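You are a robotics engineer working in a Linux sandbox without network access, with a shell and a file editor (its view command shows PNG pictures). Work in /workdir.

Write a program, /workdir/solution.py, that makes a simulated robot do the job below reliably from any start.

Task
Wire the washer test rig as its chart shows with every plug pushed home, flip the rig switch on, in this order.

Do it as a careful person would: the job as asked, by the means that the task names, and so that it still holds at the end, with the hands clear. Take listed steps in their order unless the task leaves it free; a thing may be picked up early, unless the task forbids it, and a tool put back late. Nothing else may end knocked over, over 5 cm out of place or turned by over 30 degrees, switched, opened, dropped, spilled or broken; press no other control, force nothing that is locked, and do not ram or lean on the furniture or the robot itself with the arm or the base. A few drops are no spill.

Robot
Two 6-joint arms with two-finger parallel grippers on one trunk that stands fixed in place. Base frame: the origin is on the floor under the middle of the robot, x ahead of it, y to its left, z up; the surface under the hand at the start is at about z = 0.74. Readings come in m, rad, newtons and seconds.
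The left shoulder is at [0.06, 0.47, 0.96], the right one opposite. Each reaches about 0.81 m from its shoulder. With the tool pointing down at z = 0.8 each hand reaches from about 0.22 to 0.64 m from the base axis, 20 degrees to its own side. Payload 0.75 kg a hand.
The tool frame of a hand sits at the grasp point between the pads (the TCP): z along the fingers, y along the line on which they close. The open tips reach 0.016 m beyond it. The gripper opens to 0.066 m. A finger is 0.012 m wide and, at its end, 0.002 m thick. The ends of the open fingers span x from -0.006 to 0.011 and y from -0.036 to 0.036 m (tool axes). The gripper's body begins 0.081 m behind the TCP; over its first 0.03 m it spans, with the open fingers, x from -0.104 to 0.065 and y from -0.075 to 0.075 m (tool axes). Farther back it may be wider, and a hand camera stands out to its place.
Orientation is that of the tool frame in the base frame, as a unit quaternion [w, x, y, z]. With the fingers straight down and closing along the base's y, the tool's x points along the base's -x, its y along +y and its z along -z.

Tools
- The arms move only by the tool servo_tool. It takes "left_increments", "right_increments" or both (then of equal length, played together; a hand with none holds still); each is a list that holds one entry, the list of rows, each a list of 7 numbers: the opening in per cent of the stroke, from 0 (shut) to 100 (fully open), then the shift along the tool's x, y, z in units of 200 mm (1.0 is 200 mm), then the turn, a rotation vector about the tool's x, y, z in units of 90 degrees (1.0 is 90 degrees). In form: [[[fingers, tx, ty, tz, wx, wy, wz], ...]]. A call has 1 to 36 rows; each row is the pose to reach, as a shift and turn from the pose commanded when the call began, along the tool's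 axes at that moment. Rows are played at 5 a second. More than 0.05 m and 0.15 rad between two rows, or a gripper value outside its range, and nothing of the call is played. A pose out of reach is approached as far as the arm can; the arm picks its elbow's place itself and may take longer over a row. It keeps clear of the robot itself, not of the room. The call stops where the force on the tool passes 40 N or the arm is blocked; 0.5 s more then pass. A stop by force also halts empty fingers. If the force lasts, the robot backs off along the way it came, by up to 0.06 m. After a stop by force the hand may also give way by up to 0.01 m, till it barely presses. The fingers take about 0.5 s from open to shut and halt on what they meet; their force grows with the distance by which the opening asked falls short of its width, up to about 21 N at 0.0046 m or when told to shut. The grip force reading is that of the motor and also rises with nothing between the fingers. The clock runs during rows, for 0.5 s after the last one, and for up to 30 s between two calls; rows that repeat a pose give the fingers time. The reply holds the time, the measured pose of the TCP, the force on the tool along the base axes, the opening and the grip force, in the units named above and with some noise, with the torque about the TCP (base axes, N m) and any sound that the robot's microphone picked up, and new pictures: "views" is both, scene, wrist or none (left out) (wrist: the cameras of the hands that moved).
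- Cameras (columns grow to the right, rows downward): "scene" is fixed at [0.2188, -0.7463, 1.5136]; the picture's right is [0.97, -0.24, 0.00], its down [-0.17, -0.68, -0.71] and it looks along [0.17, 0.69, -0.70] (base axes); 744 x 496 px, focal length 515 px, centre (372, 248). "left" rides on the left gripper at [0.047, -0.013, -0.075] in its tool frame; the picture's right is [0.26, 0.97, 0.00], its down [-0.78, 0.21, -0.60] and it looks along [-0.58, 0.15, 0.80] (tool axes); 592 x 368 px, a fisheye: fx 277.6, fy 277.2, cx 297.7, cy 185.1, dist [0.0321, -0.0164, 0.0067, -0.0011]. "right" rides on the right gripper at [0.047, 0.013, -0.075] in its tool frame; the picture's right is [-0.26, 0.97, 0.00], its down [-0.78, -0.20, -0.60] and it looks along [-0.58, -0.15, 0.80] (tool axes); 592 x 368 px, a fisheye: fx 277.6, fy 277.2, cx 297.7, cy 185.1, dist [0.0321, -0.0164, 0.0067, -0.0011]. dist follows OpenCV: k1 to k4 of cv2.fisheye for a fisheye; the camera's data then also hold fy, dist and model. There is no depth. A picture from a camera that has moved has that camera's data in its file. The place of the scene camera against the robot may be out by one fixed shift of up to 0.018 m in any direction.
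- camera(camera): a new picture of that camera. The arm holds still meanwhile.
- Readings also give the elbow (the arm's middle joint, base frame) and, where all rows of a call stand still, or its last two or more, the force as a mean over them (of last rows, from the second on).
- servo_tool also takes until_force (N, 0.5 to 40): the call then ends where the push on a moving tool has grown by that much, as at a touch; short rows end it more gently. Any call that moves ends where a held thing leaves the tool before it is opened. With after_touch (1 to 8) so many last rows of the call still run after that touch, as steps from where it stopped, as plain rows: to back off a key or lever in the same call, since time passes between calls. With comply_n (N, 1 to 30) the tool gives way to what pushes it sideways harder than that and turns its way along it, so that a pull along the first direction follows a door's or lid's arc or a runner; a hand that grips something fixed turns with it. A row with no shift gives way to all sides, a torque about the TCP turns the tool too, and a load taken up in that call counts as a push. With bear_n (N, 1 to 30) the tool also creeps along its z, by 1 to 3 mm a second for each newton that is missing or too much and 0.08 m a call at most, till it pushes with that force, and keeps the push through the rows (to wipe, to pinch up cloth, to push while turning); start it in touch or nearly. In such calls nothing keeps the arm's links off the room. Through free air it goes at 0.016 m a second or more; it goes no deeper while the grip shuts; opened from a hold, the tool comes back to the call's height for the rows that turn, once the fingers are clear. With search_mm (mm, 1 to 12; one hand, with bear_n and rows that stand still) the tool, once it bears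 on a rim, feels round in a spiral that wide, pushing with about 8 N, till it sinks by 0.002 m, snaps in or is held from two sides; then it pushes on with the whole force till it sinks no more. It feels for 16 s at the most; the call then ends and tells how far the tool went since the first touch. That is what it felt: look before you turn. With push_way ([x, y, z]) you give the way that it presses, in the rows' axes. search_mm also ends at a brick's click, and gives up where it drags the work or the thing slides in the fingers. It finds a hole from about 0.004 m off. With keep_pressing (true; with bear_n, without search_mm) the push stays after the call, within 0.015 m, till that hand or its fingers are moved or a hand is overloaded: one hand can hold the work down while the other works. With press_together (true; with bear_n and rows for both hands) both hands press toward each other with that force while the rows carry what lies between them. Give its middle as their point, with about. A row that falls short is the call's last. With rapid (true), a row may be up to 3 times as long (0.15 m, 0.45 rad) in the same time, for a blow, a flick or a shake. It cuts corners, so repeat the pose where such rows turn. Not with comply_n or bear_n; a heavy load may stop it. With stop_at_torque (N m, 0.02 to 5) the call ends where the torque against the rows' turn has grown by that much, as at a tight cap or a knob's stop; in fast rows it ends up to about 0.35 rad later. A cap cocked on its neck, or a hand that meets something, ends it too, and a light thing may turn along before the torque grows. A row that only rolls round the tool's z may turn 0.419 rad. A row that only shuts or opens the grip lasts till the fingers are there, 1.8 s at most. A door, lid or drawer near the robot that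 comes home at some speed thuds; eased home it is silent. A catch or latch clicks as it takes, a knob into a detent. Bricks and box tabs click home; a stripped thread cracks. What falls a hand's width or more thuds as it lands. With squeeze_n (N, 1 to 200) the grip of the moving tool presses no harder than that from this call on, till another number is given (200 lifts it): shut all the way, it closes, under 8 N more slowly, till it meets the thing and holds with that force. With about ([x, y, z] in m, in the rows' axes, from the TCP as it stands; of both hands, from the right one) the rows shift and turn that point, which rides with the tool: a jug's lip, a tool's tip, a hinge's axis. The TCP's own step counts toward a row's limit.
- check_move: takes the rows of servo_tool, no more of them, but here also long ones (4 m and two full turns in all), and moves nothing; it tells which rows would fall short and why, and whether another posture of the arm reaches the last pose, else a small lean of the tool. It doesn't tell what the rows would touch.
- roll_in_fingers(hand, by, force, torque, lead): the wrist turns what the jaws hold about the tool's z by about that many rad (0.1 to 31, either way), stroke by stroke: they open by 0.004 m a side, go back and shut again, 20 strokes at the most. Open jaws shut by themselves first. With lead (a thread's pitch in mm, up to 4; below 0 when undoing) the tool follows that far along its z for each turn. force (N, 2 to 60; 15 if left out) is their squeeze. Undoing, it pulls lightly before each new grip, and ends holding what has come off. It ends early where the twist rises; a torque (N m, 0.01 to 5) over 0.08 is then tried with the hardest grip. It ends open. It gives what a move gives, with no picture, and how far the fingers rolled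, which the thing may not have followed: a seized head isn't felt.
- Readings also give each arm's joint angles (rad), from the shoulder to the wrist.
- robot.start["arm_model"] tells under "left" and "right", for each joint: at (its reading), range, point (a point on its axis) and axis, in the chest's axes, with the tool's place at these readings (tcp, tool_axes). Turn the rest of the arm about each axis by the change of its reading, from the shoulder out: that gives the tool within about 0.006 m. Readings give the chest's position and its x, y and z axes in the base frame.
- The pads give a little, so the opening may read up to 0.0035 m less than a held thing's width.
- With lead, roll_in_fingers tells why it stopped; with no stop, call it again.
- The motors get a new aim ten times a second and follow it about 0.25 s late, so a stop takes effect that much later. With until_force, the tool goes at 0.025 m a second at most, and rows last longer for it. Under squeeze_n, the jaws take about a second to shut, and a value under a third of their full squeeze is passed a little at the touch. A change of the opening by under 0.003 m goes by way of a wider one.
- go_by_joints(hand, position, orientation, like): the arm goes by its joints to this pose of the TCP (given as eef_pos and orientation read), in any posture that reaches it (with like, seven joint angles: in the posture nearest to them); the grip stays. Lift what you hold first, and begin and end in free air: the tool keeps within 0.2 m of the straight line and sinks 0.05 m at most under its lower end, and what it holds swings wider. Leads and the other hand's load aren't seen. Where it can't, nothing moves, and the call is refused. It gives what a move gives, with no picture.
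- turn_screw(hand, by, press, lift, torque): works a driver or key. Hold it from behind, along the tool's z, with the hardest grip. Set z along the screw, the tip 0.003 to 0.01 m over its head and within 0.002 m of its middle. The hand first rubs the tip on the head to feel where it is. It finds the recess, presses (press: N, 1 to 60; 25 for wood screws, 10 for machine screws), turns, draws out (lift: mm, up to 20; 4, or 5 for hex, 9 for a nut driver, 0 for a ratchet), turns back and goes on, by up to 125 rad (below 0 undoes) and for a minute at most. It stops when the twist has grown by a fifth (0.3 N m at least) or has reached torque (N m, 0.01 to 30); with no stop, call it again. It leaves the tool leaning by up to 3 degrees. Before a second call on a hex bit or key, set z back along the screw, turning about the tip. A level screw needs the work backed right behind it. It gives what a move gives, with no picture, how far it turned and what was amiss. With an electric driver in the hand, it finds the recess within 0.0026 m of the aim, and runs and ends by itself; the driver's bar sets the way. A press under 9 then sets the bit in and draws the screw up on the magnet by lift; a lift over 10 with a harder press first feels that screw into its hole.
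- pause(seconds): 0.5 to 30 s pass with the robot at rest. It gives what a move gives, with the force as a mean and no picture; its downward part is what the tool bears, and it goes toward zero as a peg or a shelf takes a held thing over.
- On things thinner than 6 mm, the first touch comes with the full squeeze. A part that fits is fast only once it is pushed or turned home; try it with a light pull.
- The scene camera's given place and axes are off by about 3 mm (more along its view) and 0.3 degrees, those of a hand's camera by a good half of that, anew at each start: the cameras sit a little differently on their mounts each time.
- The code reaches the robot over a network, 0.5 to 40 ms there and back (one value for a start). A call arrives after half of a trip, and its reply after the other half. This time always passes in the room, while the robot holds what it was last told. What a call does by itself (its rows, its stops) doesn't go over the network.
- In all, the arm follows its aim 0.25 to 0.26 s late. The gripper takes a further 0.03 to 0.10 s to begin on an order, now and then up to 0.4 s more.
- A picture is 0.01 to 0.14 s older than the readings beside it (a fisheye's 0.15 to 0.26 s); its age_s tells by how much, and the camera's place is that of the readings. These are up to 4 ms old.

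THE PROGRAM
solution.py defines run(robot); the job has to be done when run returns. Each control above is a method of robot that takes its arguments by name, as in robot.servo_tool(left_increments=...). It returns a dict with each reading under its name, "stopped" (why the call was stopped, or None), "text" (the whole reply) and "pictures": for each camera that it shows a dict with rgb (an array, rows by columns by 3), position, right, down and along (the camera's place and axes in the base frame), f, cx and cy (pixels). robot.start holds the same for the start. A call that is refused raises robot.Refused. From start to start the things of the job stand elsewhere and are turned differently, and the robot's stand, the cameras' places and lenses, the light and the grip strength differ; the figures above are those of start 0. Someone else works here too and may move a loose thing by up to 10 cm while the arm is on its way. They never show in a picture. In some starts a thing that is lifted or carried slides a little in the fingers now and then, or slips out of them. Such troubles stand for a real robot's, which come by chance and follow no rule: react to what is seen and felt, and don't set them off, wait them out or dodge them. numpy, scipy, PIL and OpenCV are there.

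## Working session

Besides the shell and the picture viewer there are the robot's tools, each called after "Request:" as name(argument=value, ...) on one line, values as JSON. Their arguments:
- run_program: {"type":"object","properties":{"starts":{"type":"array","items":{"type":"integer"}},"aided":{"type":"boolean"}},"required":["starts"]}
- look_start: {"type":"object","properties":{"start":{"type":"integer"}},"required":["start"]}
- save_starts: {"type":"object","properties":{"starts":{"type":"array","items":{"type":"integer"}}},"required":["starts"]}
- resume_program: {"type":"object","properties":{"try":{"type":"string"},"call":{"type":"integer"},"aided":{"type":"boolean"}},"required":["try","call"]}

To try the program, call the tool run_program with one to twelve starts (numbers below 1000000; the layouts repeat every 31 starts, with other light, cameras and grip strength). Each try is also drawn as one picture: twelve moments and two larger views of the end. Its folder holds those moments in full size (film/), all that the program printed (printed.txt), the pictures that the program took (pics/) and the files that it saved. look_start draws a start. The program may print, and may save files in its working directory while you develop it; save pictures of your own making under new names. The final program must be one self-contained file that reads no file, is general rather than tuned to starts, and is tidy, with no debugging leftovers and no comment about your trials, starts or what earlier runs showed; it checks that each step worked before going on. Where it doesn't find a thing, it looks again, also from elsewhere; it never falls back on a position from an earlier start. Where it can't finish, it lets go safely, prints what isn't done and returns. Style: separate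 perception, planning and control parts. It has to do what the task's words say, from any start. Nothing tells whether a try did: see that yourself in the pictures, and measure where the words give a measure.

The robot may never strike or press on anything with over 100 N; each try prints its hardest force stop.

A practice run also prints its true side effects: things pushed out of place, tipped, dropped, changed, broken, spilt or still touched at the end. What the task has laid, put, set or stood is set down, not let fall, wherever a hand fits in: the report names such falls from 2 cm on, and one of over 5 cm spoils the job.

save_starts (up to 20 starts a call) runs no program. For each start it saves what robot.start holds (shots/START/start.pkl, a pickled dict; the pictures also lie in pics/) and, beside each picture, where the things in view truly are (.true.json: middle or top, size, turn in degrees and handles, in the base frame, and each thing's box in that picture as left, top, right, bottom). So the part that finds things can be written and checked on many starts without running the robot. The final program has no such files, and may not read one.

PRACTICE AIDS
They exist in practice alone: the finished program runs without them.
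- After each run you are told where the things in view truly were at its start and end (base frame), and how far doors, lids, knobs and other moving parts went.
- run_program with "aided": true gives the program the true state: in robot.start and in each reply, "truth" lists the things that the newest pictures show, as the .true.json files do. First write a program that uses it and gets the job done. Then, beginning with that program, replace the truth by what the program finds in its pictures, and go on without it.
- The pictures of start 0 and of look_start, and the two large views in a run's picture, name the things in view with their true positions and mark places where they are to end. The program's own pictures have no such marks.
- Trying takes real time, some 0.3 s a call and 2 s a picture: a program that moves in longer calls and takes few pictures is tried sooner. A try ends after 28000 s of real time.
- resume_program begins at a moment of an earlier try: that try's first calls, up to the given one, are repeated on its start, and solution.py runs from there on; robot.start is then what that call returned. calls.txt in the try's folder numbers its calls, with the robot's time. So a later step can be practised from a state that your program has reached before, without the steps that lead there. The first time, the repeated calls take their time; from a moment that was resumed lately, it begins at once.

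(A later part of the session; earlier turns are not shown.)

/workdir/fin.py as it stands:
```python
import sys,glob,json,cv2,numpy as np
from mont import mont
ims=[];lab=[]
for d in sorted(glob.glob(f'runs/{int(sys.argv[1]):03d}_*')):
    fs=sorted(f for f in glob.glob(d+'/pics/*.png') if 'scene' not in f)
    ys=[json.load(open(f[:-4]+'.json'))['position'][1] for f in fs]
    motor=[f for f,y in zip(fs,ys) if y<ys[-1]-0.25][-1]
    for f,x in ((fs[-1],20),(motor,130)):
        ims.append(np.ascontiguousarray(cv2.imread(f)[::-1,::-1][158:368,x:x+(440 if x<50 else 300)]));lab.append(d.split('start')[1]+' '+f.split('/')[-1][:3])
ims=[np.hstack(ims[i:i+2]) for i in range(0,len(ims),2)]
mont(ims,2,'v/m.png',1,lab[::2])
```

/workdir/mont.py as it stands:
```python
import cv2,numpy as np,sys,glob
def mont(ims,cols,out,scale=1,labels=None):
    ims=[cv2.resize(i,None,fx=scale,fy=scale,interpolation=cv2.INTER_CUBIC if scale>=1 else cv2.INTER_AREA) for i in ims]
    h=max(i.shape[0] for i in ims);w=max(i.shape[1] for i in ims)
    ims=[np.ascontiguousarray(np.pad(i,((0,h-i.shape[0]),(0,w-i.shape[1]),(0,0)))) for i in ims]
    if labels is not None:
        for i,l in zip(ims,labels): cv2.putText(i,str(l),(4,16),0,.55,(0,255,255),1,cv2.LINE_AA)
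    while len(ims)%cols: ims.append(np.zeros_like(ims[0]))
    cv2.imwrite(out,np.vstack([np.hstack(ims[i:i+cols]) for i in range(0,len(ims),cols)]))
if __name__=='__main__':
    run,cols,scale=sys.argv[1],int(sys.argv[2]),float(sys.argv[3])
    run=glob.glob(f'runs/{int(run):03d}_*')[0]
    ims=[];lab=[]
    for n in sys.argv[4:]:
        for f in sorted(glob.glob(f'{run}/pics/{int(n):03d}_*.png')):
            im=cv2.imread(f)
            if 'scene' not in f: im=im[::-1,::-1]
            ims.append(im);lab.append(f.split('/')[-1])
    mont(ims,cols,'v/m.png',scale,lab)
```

Request:
run_program(starts=[184,185,186,187,188,189,169,171,173,238,242,243])

```text
start 184: the program ran to its end; ended at 389 s after 220 calls; force stops 0; side effects: none; picture: runs/042_start184/film.png
truly, at the start (base frame, m): blue lead middle [0.246, 0.199, 0.743]; blue plug middle [0.359, -0.009, 0.748], turned -94.0 degrees; blue plug middle [0.388, 0.39, 0.748], turned -94.0 degrees; green lead middle [0.282, 0.161, 0.743]; green plug middle [0.416, 0.048, 0.748], turned -74.0 degrees; green plug middle [0.338, 0.328, 0.748], turned -74.0 degrees; red lead middle [0.349, 0.182, 0.743]; red plug middle [0.425, 0.097, 0.748], turned -86.0 degrees; red plug middle [0.411, 0.277, 0.748], turned -86.0 degrees; yellow lead middle [0.322, -0.292, 0.743]; yellow plug middle [0.404, -0.213, 0.748], turned -98.0 degrees; yellow plug middle [0.377, -0.391, 0.748], turned -98.0 degrees; orange lead middle [0.286, -0.318, 0.744]; orange plug middle [0.312, -0.157, 0.748], turned -72.0 degrees; orange plug middle [0.444, -0.409, 0.748], turned -66.0 degrees; purple lead middle [0.299, -0.284, 0.743]
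truly, at the end (base frame, m): blue lead middle [0.327, 0.201, 0.754]; blue plug middle [0.475, 0.06, 0.786], turned -90.0 degrees; blue plug middle [0.475, 0.345, 0.786], turned -90.0 degrees; green lead middle [0.384, 0.086, 0.768]; green plug middle [0.476, -0.072, 0.786], turned -90.0 degrees; green plug middle [0.476, 0.245, 0.786], turned -90.0 degrees; red lead middle [0.398, 0.08, 0.773]; red plug middle [0.476, 0.016, 0.786], turned -90.0 degrees; red plug middle [0.475, 0.145, 0.786], turned -90.0 degrees; yellow lead middle [0.396, -0.203, 0.768]; yellow plug middle [0.476, -0.16, 0.785], turned -90.0 degrees; yellow plug middle [0.476, -0.245, 0.786], turned -90.0 degrees; orange lead middle [0.368, -0.229, 0.759]; orange plug middle [0.476, -0.116, 0.786], turned -90.0 degrees; orange plug middle [0.476, -0.345, 0.786], turned -90.0 degrees; purple lead middle [0.351, -0.237, 0.754]
Done: every plug is home and the rig is switched on.

start 185: the program ran to its end; ended at 371 s after 205 calls; force stops 0; side effects: none; picture: runs/042_start185/film.png
truly, at the start (base frame, m): blue lead middle [0.299, 0.198, 0.743]; blue plug middle [0.407, -0.006, 0.748], turned -91.0 degrees; blue plug middle [0.428, 0.392, 0.748], turned -91.0 degrees; green lead middle [0.278, 0.166, 0.744]; green plug middle [0.41, 0.044, 0.748], turned -82.0 degrees; green plug middle [0.347, 0.323, 0.748], turned -80.0 degrees; red lead middle [0.325, 0.189, 0.743]; red plug middle [0.371, 0.085, 0.748], turned -104.0 degrees; red plug middle [0.414, 0.26, 0.748], turned -104.0 degrees; yellow lead middle [0.301, -0.272, 0.743]; yellow plug middle [0.386, -0.197, 0.748], turned -101.0 degrees; yellow plug middle [0.351, -0.374, 0.748], turned -101.0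 degrees; orange lead middle [0.29, -0.284, 0.743]; orange plug middle [0.383, -0.136, 0.748], turned -88.0 degrees; orange plug middle [0.394, -0.426, 0.748], turned -88.0 degrees; purple lead middle [0.239, -0.295, 0.741]
truly, at the end (base frame, m): blue lead middle [0.331, 0.198, 0.753]; blue plug middle [0.476, 0.06, 0.786], turned -90.0 degrees; blue plug middle [0.476, 0.345, 0.786], turned -90.0 degrees; green lead middle [0.384, 0.086, 0.766]; green plug middle [0.476, -0.072, 0.786], turned -90.0 degrees; green plug middle [0.476, 0.245, 0.786], turned -89.0 degrees; red lead middle [0.398, 0.08, 0.772]; red plug middle [0.476, 0.016, 0.786], turned -90.0 degrees; red plug middle [0.475, 0.145, 0.786], turned -90.0 degrees; yellow lead middle [0.396, -0.203, 0.77]; yellow plug middle [0.476, -0.16, 0.786], turned -90.0 degrees; yellow plug middle [0.476, -0.245, 0.786], turned -90.0 degrees; orange lead middle [0.368, -0.228, 0.76]; orange plug middle [0.476, -0.116, 0.786], turned -90.0 degrees; orange plug middle [0.476, -0.345, 0.786], turned -91.0 degrees; purple lead middle [0.351, -0.232, 0.755]
Done: every plug is home and the rig is switched on.

start 186: the program ran to its end; ended at 389 s after 219 calls; force stops 1, the hardest at 40 N; side effects: none; picture: runs/042_start186/film.png
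truly, at the start (base frame, m): blue lead middle [0.305, 0.26, 0.743]; blue plug middle [0.398, 0.042, 0.748], turned -100.0 degrees; blue plug middle [0.464, 0.437, 0.748], turned -100.0 degrees; green lead middle [0.333, 0.226, 0.743]; green plug middle [0.456, 0.101, 0.748], turned -80.0 degrees; green plug middle [0.404, 0.387, 0.748], turned -80.0 degrees; red lead middle [0.362, 0.227, 0.743]; red plug middle [0.452, 0.158, 0.748], turned -75.0 degrees; red plug middle [0.405, 0.331, 0.748], turned -75.0 degrees; yellow lead middle [0.379, -0.247, 0.744]; yellow plug middle [0.452, -0.163, 0.748], turned -94.0 degrees; yellow plug middle [0.447, -0.335, 0.748], turned -90.0 degrees; orange lead middle [0.379, -0.245, 0.744]; orange plug middle [0.472, -0.099, 0.748], turned -88.0 degrees; orange plug middle [0.481, -0.389, 0.748], turned -91.0 degrees; purple lead middle [0.299, -0.266, 0.742]
truly, at the end (base frame, m): blue lead middle [0.377, 0.255, 0.754]; blue plug middle [0.526, 0.11, 0.786], turned -90.0 degrees; blue plug middle [0.526, 0.395, 0.786], turned -90.0 degrees; green lead middle [0.439, 0.138, 0.765]; green plug middle [0.525, -0.022, 0.786], turned -90.0 degrees; green plug middle [0.526, 0.295, 0.786], turned -90.0 degrees; red lead middle [0.45, 0.13, 0.767]; red plug middle [0.526, 0.066, 0.786], turned -90.0 degrees; red plug middle [0.526, 0.195, 0.786], turned -90.0 degrees; yellow lead middle [0.447, -0.149, 0.765]; yellow plug middle [0.526, -0.11, 0.785], turned -91.0 degrees; yellow plug middle [0.526, -0.195, 0.786], turned -90.0 degrees; orange lead middle [0.427, -0.197, 0.76]; orange plug middle [0.525, -0.066, 0.786], turned -90.0 degrees; orange plug middle [0.526, -0.295, 0.786], turned -91.0 degrees; purple lead middle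 [0.4, -0.19, 0.755]
Setback: this BLUE plug is the one for the other socket.
Done: every plug is home and the rig is switched on.

start 187: the program ran to its end; ended at 443 s after 244 calls; force stops 0; side effects: none; picture: runs/042_start187/film.png
truly, at the start (base frame, m): blue lead middle [0.309, 0.279, 0.743]; blue plug middle [0.388, 0.056, 0.748], turned -103.0 degrees; blue plug middle [0.478, 0.445, 0.748], turned -103.0 degrees; green lead middle [0.358, 0.26, 0.743]; green plug middle [0.445, 0.108, 0.748], turned -95.0 degrees; green plug middle [0.468, 0.397, 0.748], turned -95.0 degrees; red lead middle [0.376, 0.264, 0.743]; red plug middle [0.442, 0.172, 0.748], turned -92.0 degrees; red plug middle [0.449, 0.352, 0.748], turned -92.0 degrees; yellow lead middle [0.38, -0.257, 0.743]; yellow plug middle [0.43, -0.156, 0.748], turned -79.0 degrees; yellow plug middle [0.465, -0.333, 0.748], turned -79.0 degrees; orange lead middle [0.312, -0.258, 0.743]; orange plug middle [0.401, -0.106, 0.748], turned -86.0 degrees; orange plug middle [0.42, -0.396, 0.748], turned -86.0 degrees; purple lead middle [0.309, -0.274, 0.743]
truly, at the end (base frame, m): blue lead middle [0.377, 0.256, 0.755]; blue plug middle [0.526, 0.11, 0.786], turned -90.0 degrees; blue plug middle [0.526, 0.395, 0.786], turned -90.0 degrees; green lead middle [0.434, 0.135, 0.768]; green plug middle [0.526, -0.022, 0.786], turned -90.0 degrees; green plug middle [0.526, 0.295, 0.786], turned -90.0 degrees; red lead middle [0.45, 0.13, 0.769]; red plug middle [0.526, 0.066, 0.786], turned -90.0 degrees; red plug middle [0.526, 0.195, 0.786], turned -90.0 degrees; yellow lead middle [0.446, -0.153, 0.769]; yellow plug middle [0.526, -0.11, 0.785], turned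 -90.0 degrees; yellow plug middle [0.526, -0.195, 0.786], turned -90.0 degrees; orange lead middle [0.418, -0.179, 0.76]; orange plug middle [0.525, -0.066, 0.786], turned -90.0 degrees; orange plug middle [0.526, -0.295, 0.786], turned -90.0 degrees; purple lead middle [0.401, -0.182, 0.754]
Setback: the GREEN plug didn't go into D.
Setback: the plug slipped out of the fingers.
Done: every plug is home and the rig is switched on.

start 188: the program ran to its end; ended at 416 s after 224 calls; force stops 0; side effects: none; picture: runs/042_start188/film.png
truly, at the start (base frame, m): blue lead middle [0.286, 0.291, 0.723]; blue plug middle [0.418, 0.099, 0.748], turned -90.0 degrees; blue plug middle [0.406, 0.498, 0.748], turned -84.0 degrees; green lead middle [0.368, 0.272, 0.743]; green plug middle [0.483, 0.139, 0.748], turned -84.0 degrees; green plug middle [0.45, 0.428, 0.748], turned -84.0 degrees; red lead middle [0.395, 0.287, 0.743]; red plug middle [0.473, 0.206, 0.748], turned -84.0 degrees; red plug middle [0.454, 0.384, 0.748], turned -84.0 degrees; yellow lead middle [0.384, -0.216, 0.743]; yellow plug middle [0.428, -0.111, 0.748], turned -75.0 degrees; yellow plug middle [0.474, -0.285, 0.748], turned -75.0 degrees; orange lead middle [0.314, -0.2, 0.743]; orange plug middle [0.395, -0.044, 0.748], turned -83.0 degrees; orange plug middle [0.429, -0.332, 0.748], turned -83.0 degrees; purple lead middle [0.307, -0.189, 0.743]
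truly, at the end (base frame, m): blue lead middle [0.376, 0.306, 0.753]; blue plug middle [0.526, 0.161, 0.786], turned -92.0 degrees; blue plug middle [0.525, 0.445, 0.786], turned -90.0 degrees; green lead middle [0.437, 0.185, 0.764]; green plug middle [0.526, 0.028, 0.786], turned -90.0 degrees; green plug middle [0.526, 0.345, 0.786], turned -89.0 degrees; red lead middle [0.448, 0.18, 0.773]; red plug middle [0.526, 0.116, 0.786], turned -90.0 degrees; red plug middle [0.526, 0.245, 0.786], turned -90.0 degrees; yellow lead middle [0.446, -0.102, 0.769]; yellow plug middle [0.526, -0.06, 0.786], turned -90.0 degrees; yellow plug middle [0.526, -0.145, 0.785], turned -90.0 degrees; orange lead middle [0.418, -0.13, 0.761]; orange plug middle [0.526, -0.016, 0.786], turned -90.0 degrees; orange plug middle [0.526, -0.245, 0.786], turned -90.0 degrees; purple lead middle [0.405, -0.127, 0.753]
Setback: the GREEN plug didn't go into INLET VALVE.
Done: every plug is home and the rig is switched on.

start 189: the program ran to its end; ended at 386 s after 217 calls; force stops 0; side effects: none; picture: runs/042_start189/film.png
truly, at the start (base frame, m): blue lead middle [0.269, 0.199, 0.743]; blue plug middle [0.403, 0.003, 0.748], turned -88.0 degrees; blue plug middle [0.392, 0.403, 0.748], turned -88.0 degrees; green lead middle [0.283, 0.201, 0.743]; green plug middle [0.361, 0.044, 0.748], turned -96.0 degrees; green plug middle [0.398, 0.331, 0.748], turned -97.0 degrees; red lead middle [0.304, 0.177, 0.743]; red plug middle [0.399, 0.116, 0.748], turned -70.0 degrees; red plug middle [0.339, 0.285, 0.748], turned -70.0 degrees; yellow lead middle [0.321, -0.273, 0.743]; yellow plug middle [0.406, -0.198, 0.748], turned -101.0 degrees; yellow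 plug middle [0.372, -0.374, 0.748], turned -101.0 degrees; orange lead middle [0.298, -0.309, 0.743]; orange plug middle [0.373, -0.151, 0.748], turned -81.0 degrees; orange plug middle [0.417, -0.438, 0.748], turned -81.0 degrees; purple lead middle [0.256, -0.292, 0.743]
truly, at the end (base frame, m): blue lead middle [0.327, 0.205, 0.754]; blue plug middle [0.476, 0.06, 0.786], turned -90.0 degrees; blue plug middle [0.476, 0.345, 0.786], turned -90.0 degrees; green lead middle [0.387, 0.088, 0.77]; green plug middle [0.475, -0.072, 0.786], turned -90.0 degrees; green plug middle [0.476, 0.245, 0.786], turned -90.0 degrees; red lead middle [0.399, 0.079, 0.773]; red plug middle [0.476, 0.016, 0.786], turned -90.0 degrees; red plug middle [0.476, 0.145, 0.786], turned -90.0 degrees; yellow lead middle [0.396, -0.202, 0.77]; yellow plug middle [0.476, -0.16, 0.786], turned -90.0 degrees; yellow plug middle [0.476, -0.245, 0.786], turned -90.0 degrees; orange lead middle [0.368, -0.229, 0.76]; orange plug middle [0.476, -0.116, 0.786], turned -90.0 degrees; orange plug middle [0.476, -0.345, 0.786], turned -90.0 degrees; purple lead middle [0.352, -0.233, 0.755]
truly, parts that move: rig switch turns from 0 (shut) to 50 (open) degrees: -0 at the start, -0 to -0 on the way, -0 at the end
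Done: every plug is home and the rig is switched on.

start 169: the program ran to its end; ended at 404 s after 223 calls; force stops 0; side effects: none; picture: runs/042_start169/film.png
truly, at the start (base frame, m): blue lead middle [0.239, 0.207, 0.742]; blue plug middle [0.336, -0.012, 0.748], turned -102.0 degrees; blue plug middle [0.398, 0.383, 0.748], turned -99.0 degrees; green lead middle [0.257, 0.234, 0.743]; green plug middle [0.301, 0.064, 0.748], turned -114.0 degrees; green plug middle [0.4, 0.334, 0.748], turned -111.0 degrees; red lead middle [0.334, 0.158, 0.743]; red plug middle [0.426, 0.091, 0.748], turned -74.0 degrees; red plug middle [0.375, 0.264, 0.748], turned -74.0 degrees; yellow lead middle [0.337, -0.288, 0.743]; yellow plug middle [0.418, -0.208, 0.748], turned -98.0 degrees; yellow plug middle [0.393, -0.386, 0.748], turned -98.0 degrees; orange lead middle [0.255, -0.236, 0.744]; orange plug middle [0.392, -0.133, 0.748], turned -112.0 degrees; orange plug middle [0.302, -0.409, 0.748], turned -112.0 degrees; purple lead middle [0.282, -0.278, 0.743]
truly, at the end (base frame, m): blue lead middle [0.364, 0.165, 0.756]; blue plug middle [0.476, 0.06, 0.786], turned -90.0 degrees; blue plug middle [0.476, 0.345, 0.786], turned -90.0 degrees; green lead middle [0.387, 0.09, 0.761]; green plug middle [0.476, -0.072, 0.786], turned -90.0 degrees; green plug middle [0.476, 0.245, 0.786], turned -89.0 degrees; red lead middle [0.399, 0.08, 0.77]; red plug middle [0.476, 0.016, 0.786], turned -90.0 degrees; red plug middle [0.475, 0.145, 0.786], turned -90.0 degrees; yellow lead middle [0.395, -0.202, 0.771]; yellow plug middle [0.476, -0.16, 0.786], turned -90.0 degrees; yellow plug middle [0.476, -0.245, 0.786], turned -90.0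 degrees; orange lead middle [0.369, -0.23, 0.76]; orange plug middle [0.476, -0.116, 0.786], turned -90.0 degrees; orange plug middle [0.476, -0.345, 0.786], turned -90.0 degrees; purple lead middle [0.35, -0.238, 0.753]
Done: every plug is home and the rig is switched on.

start 171: the program ran to its end; ended at 379 s after 204 calls; force stops 0; side effects: none; picture: runs/042_start171/film.png
truly, at the start (base frame, m): blue lead middle [0.297, 0.288, 0.742]; blue plug middle [0.4, 0.075, 0.748], turned -97.0 degrees; blue plug middle [0.447, 0.472, 0.748], turned -97.0 degrees; green lead middle [0.325, 0.263, 0.743]; green plug middle [0.429, 0.121, 0.748], turned -88.0 degrees; green plug middle [0.419, 0.411, 0.748], turned -88.0 degrees; red lead middle [0.373, 0.267, 0.743]; red plug middle [0.454, 0.187, 0.748], turned -82.0 degrees; red plug middle [0.429, 0.365, 0.748], turned -82.0 degrees; yellow lead middle [0.356, -0.18, 0.743]; yellow plug middle [0.45, -0.117, 0.748], turned -110.0 degrees; yellow plug middle [0.392, -0.288, 0.748], turned -109.0 degrees; orange lead middle [0.336, -0.204, 0.743]; orange plug middle [0.411, -0.044, 0.748], turned -80.0 degrees; orange plug middle [0.461, -0.33, 0.748], turned -81.0 degrees; purple lead middle [0.294, -0.221, 0.742]
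truly, at the end (base frame, m): blue lead middle [0.377, 0.298, 0.754]; blue plug middle [0.525, 0.16, 0.786], turned -90.0 degrees; blue plug middle [0.526, 0.445, 0.786], turned -90.0 degrees; green lead middle [0.433, 0.186, 0.768]; green plug middle [0.525, 0.028, 0.786], turned -90.0 degrees; green plug middle [0.526, 0.345, 0.786], turned -90.0 degrees; red lead middle [0.449, 0.18, 0.77]; red plug middle [0.526, 0.116, 0.786], turned -90.0 degrees; red plug middle [0.526, 0.245, 0.786], turned -90.0 degrees; yellow lead middle [0.446, -0.1, 0.767]; yellow plug middle [0.526, -0.06, 0.786], turned -90.0 degrees; yellow plug middle [0.526, -0.145, 0.786], turned -91.0 degrees; orange lead middle [0.428, -0.142, 0.761]; orange plug middle [0.526, -0.016, 0.786], turned -90.0 degrees; orange plug middle [0.525, -0.245, 0.786], turned -90.0 degrees; purple lead middle [0.398, -0.141, 0.755]
Done: every plug is home and the rig is switched on.

start 173: the program ran to its end; ended at 389 s after 227 calls; force stops 0; side effects: none; picture: runs/042_start173/film.png
truly, at the start (base frame, m): blue lead middle [0.272, 0.177, 0.743]; blue plug middle [0.4, -0.022, 0.748], turned -90.0 degrees; blue plug middle [0.398, 0.378, 0.748], turned -90.0 degrees; green lead middle [0.28, 0.19, 0.743]; green plug middle [0.368, 0.039, 0.748], turned -95.0 degrees; green plug middle [0.391, 0.327, 0.748], turned -90.0 degrees; red lead middle [0.306, 0.173, 0.743]; red plug middle [0.379, 0.093, 0.748], turned -80.0 degrees; red plug middle [0.37, 0.273, 0.748], turned -80.0 degrees; yellow lead middle [0.303, -0.273, 0.745]; yellow plug middle [0.403, -0.23, 0.748], turned -122.0 degrees; yellow plug middle [0.327, -0.381, 0.748], turned -113.0 degrees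; orange lead middle [0.299, -0.301, 0.743]; orange plug middle [0.355, -0.136, 0.748], turned -74.0 degrees; orange plug middle [0.431, -0.416, 0.748], turned -74.0 degrees; purple lead middle [0.245, -0.303, 0.742]
truly, at the end (base frame, m): blue lead middle [0.329, 0.195, 0.754]; blue plug middle [0.475, 0.06, 0.786], turned -89.0 degrees; blue plug middle [0.476, 0.345, 0.786], turned -90.0 degrees; green lead middle [0.39, 0.088, 0.77]; green plug middle [0.476, -0.072, 0.786], turned -90.0 degrees; green plug middle [0.475, 0.246, 0.786], turned -93.0 degrees; red lead middle [0.398, 0.079, 0.771]; red plug middle [0.476, 0.016, 0.786], turned -90.0 degrees; red plug middle [0.475, 0.145, 0.786], turned -90.0 degrees; yellow lead middle [0.396, -0.204, 0.771]; yellow plug middle [0.476, -0.16, 0.786], turned -90.0 degrees; yellow plug middle [0.476, -0.245, 0.786], turned -90.0 degrees; orange lead middle [0.369, -0.232, 0.76]; orange plug middle [0.476, -0.116, 0.786], turned -90.0 degrees; orange plug middle [0.475, -0.345, 0.786], turned -90.0 degrees; purple lead middle [0.349, -0.239, 0.756]
Done: every plug is home and the rig is switched on.

start 238: the program ran to its end; ended at 474 s after 262 calls; force stops 0; side effects: none; picture: runs/042_start238/film.png
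truly, at the start (base frame, m): blue lead middle [0.273, 0.211, 0.73]; blue plug middle [0.438, 0.039, 0.748], turned -79.0 degrees; blue plug middle [0.359, 0.432, 0.748], turned -80.0 degrees; green lead middle [0.369, 0.228, 0.743]; green plug middle [0.466, 0.082, 0.748], turned -90.0 degrees; green plug middle [0.468, 0.372, 0.748], turned -90.0 degrees; red lead middle [0.318, 0.223, 0.744]; red plug middle [0.395, 0.14, 0.748], turned -85.0 degrees; red plug middle [0.379, 0.319, 0.748], turned -85.0 degrees; yellow lead middle [0.358, -0.237, 0.743]; yellow plug middle [0.442, -0.161, 0.748], turned -100.0 degrees; yellow plug middle [0.41, -0.338, 0.748], turned -100.0 degrees; orange lead middle [0.321, -0.24, 0.744]; orange plug middle [0.432, -0.099, 0.748], turned -88.0 degrees; orange plug middle [0.414, -0.387, 0.748], turned -93.0 degrees; purple lead middle [0.342, -0.248, 0.743]
truly, at the end (base frame, m): blue lead middle [0.39, 0.23, 0.754]; blue plug middle [0.526, 0.11, 0.786], turned -90.0 degrees; blue plug middle [0.525, 0.395, 0.786], turned -90.0 degrees; green lead middle [0.438, 0.139, 0.76]; green plug middle [0.525, -0.021, 0.786], turned -92.0 degrees; green plug middle [0.526, 0.295, 0.786], turned -90.0 degrees; red lead middle [0.448, 0.131, 0.774]; red plug middle [0.526, 0.066, 0.786], turned -89.0 degrees; red plug middle [0.526, 0.195, 0.786], turned -90.0 degrees; yellow lead middle [0.446, -0.152, 0.77]; yellow plug middle [0.526, -0.11, 0.786], turned -90.0 degrees; yellow plug middle [0.527, -0.195, 0.786], turned -90.0 degrees; orange lead middle [0.418, -0.182, 0.76]; orange plug middle [0.527, -0.066, 0.786], turned -90.0 degrees; orange plug middle [0.527, -0.295, 0.786], turned -90.0 degrees; purple lead middle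 [0.405, -0.187, 0.754]
Setback: the PURPLE plug didn't go into C.
Setback: the BLUE lead had to be lifted off the RED plug.
Setback: the RED plug lay on its side.
Done: every plug is home and the rig is switched on.

start 242: the program ran to its end; ended at 457 s after 263 calls; force stops 1, the hardest at 40 N; side effects: none; picture: runs/042_start242/film.png
truly, at the start (base frame, m): blue lead middle [0.284, 0.178, 0.743]; blue plug middle [0.417, -0.018, 0.748], turned -88.0 degrees; blue plug middle [0.406, 0.382, 0.748], turned -88.0 degrees; green lead middle [0.235, 0.147, 0.744]; green plug middle [0.338, 0.005, 0.748], turned -88.0 degrees; green plug middle [0.329, 0.295, 0.748], turned -88.0 degrees; red lead middle [0.335, 0.124, 0.743]; red plug middle [0.422, 0.051, 0.748], turned -77.0 degrees; red plug middle [0.383, 0.227, 0.748], turned -77.0 degrees; yellow lead middle [0.331, -0.291, 0.743]; yellow plug middle [0.379, -0.188, 0.748], turned -77.0 degrees; yellow plug middle [0.418, -0.364, 0.748], turned -77.0 degrees; orange lead middle [0.259, -0.29, 0.744]; orange plug middle [0.352, -0.141, 0.748], turned -87.0 degrees; orange plug middle [0.363, -0.431, 0.748], turned -88.0 degrees; purple lead middle [0.292, -0.306, 0.743]
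truly, at the end (base frame, m): blue lead middle [0.339, 0.186, 0.754]; blue plug middle [0.475, 0.059, 0.786], turned -86.0 degrees; blue plug middle [0.476, 0.345, 0.786], turned -90.0 degrees; green lead middle [0.384, 0.087, 0.763]; green plug middle [0.476, -0.072, 0.785], turned -90.0 degrees; green plug middle [0.476, 0.245, 0.786], turned -90.0 degrees; red lead middle [0.4, 0.067, 0.775]; red plug middle [0.476, 0.016, 0.786], turned -90.0 degrees; red plug middle [0.476, 0.145, 0.786], turned -90.0 degrees; yellow lead middle [0.396, -0.203, 0.77]; yellow plug middle [0.476, -0.16, 0.786], turned -90.0 degrees; yellow plug middle [0.476, -0.245, 0.786], turned -90.0 degrees; orange lead middle [0.366, -0.228, 0.761]; orange plug middle [0.475, -0.116, 0.786], turned -90.0 degrees; orange plug middle [0.476, -0.345, 0.785], turned -90.0 degrees; purple lead middle [0.354, -0.241, 0.754]
Setback: the GREEN plug isn't where it was.
Done: every plug is home and the rig is switched on.

start 243: the program ran to its end; ended at 423 s after 236 calls; force stops 0; side effects: none; picture: runs/042_start243/film.png
truly, at the start (base frame, m): blue lead middle [0.322, 0.326, 0.743]; blue plug middle [0.465, 0.138, 0.748], turned -85.0 degrees; blue plug middle [0.431, 0.537, 0.748], turned -85.0 degrees; green lead middle [0.293, 0.324, 0.744]; green plug middle [0.388, 0.166, 0.748], turned -98.0 degrees; green plug middle [0.395, 0.456, 0.748], turned -97.0 degrees; red lead middle [0.37, 0.383, 0.743]; red plug middle [0.395, 0.286, 0.748], turned -116.0 degrees; red plug middle [0.475, 0.449, 0.748], turned -116.0 degrees; yellow lead middle [0.361, -0.118, 0.745]; yellow plug middle [0.443, -0.048, 0.748], turned -107.0 degrees; yellow plug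 middle [0.414, -0.221, 0.748], turned -104.0 degrees; orange lead middle [0.355, -0.149, 0.745]; orange plug middle [0.441, 0.006, 0.748], turned -82.0 degrees; orange plug middle [0.462, -0.281, 0.748], turned -81.0 degrees; purple lead middle [0.347, -0.128, 0.743]
truly, at the end (base frame, m): blue lead middle [0.421, 0.342, 0.757]; blue plug middle [0.526, 0.21, 0.786], turned -90.0 degrees; blue plug middle [0.526, 0.495, 0.786], turned -90.0 degrees; green lead middle [0.436, 0.237, 0.764]; green plug middle [0.526, 0.078, 0.786], turned -90.0 degrees; green plug middle [0.526, 0.395, 0.786], turned -90.0 degrees; red lead middle [0.452, 0.21, 0.772]; red plug middle [0.526, 0.166, 0.786], turned -90.0 degrees; red plug middle [0.525, 0.295, 0.786], turned -90.0 degrees; yellow lead middle [0.447, -0.054, 0.765]; yellow plug middle [0.525, -0.01, 0.786], turned -91.0 degrees; yellow plug middle [0.526, -0.095, 0.786], turned -90.0 degrees; orange lead middle [0.429, -0.081, 0.762]; orange plug middle [0.526, 0.034, 0.786], turned -90.0 degrees; orange plug middle [0.526, -0.195, 0.786], turned -90.0 degrees; purple lead middle [0.415, -0.075, 0.754]
Setback: the BLUE lead had to be lifted off the GREEN plug.
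Done: every plug is home and the rig is switched on.
```

```bash
cd /workdir; python3 fin.py 42; grep -v "servo_tool$" runs/042_start186/calls.txt runs/042_start242/calls.txt runs/042_start187/calls.txt | head; ls runs/042_start189/pics | head -12 | tr '\n' ' '
```

```text
000_left.json 000_left.png 000_right.json 000_right.png 000_scene.json 000_scene.png 002_left.json 002_left.png 003_left.json 003_left.png 005_left.json 005_left.png 
```

View /workdir/v/m.png

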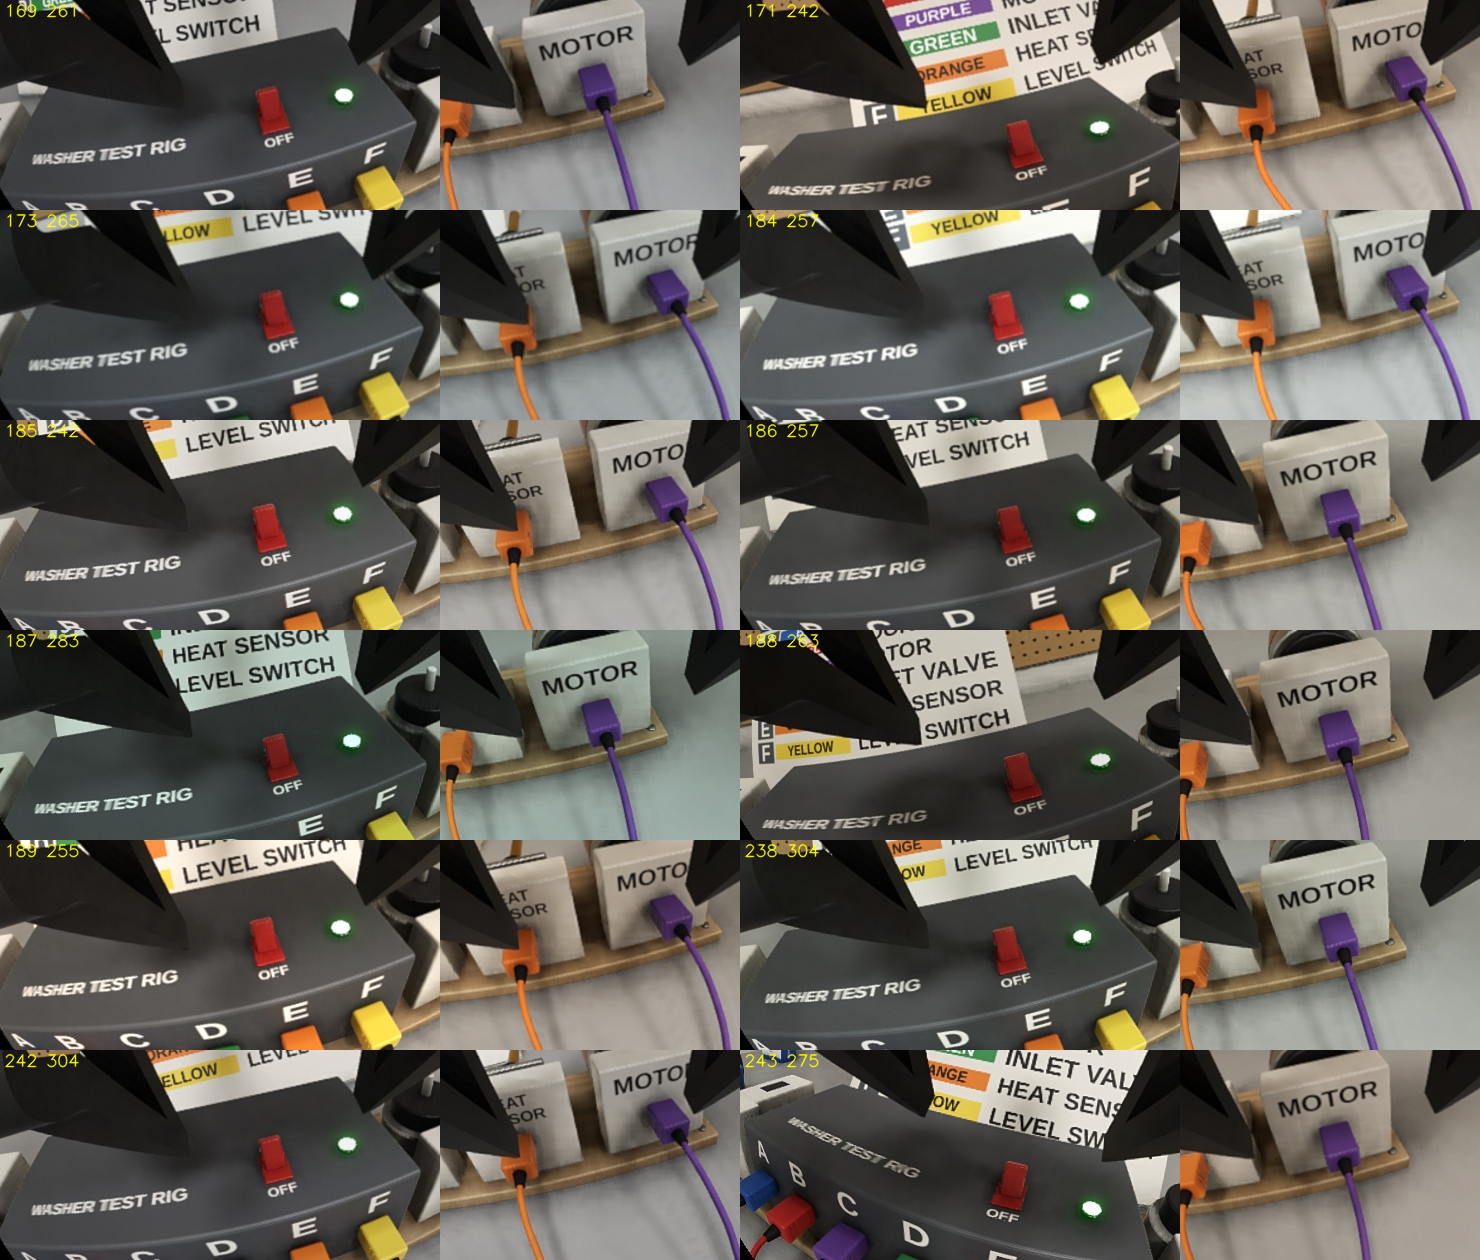

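View /workdir/runs/042_start189/film.png

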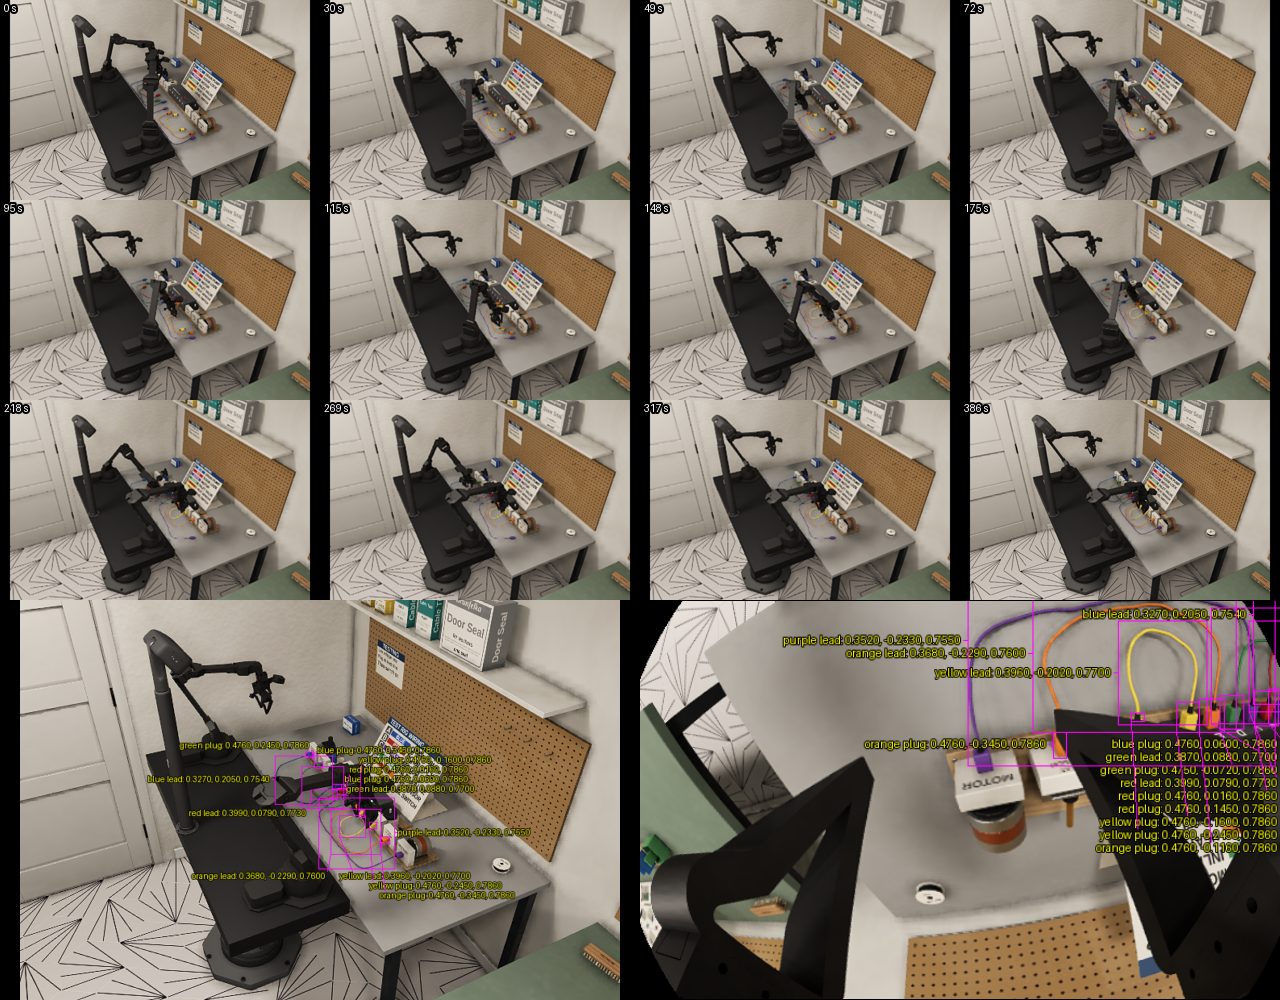

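```bash
cd /workdir && md5sum solution.py src/clean.py && python3 -m py_compile solution.py && echo compiles && wc -l solution.py && grep -nE "open\(|pickle|truth|dbg|imwrite|np\.load|np\.save" solution.py | head
```

```text
fa9cdbff49de3148c678480c1dc0781f  solution.py
fa9cdbff49de3148c678480c1dc0781f  src/clean.py
compiles
2024 solution.py
```

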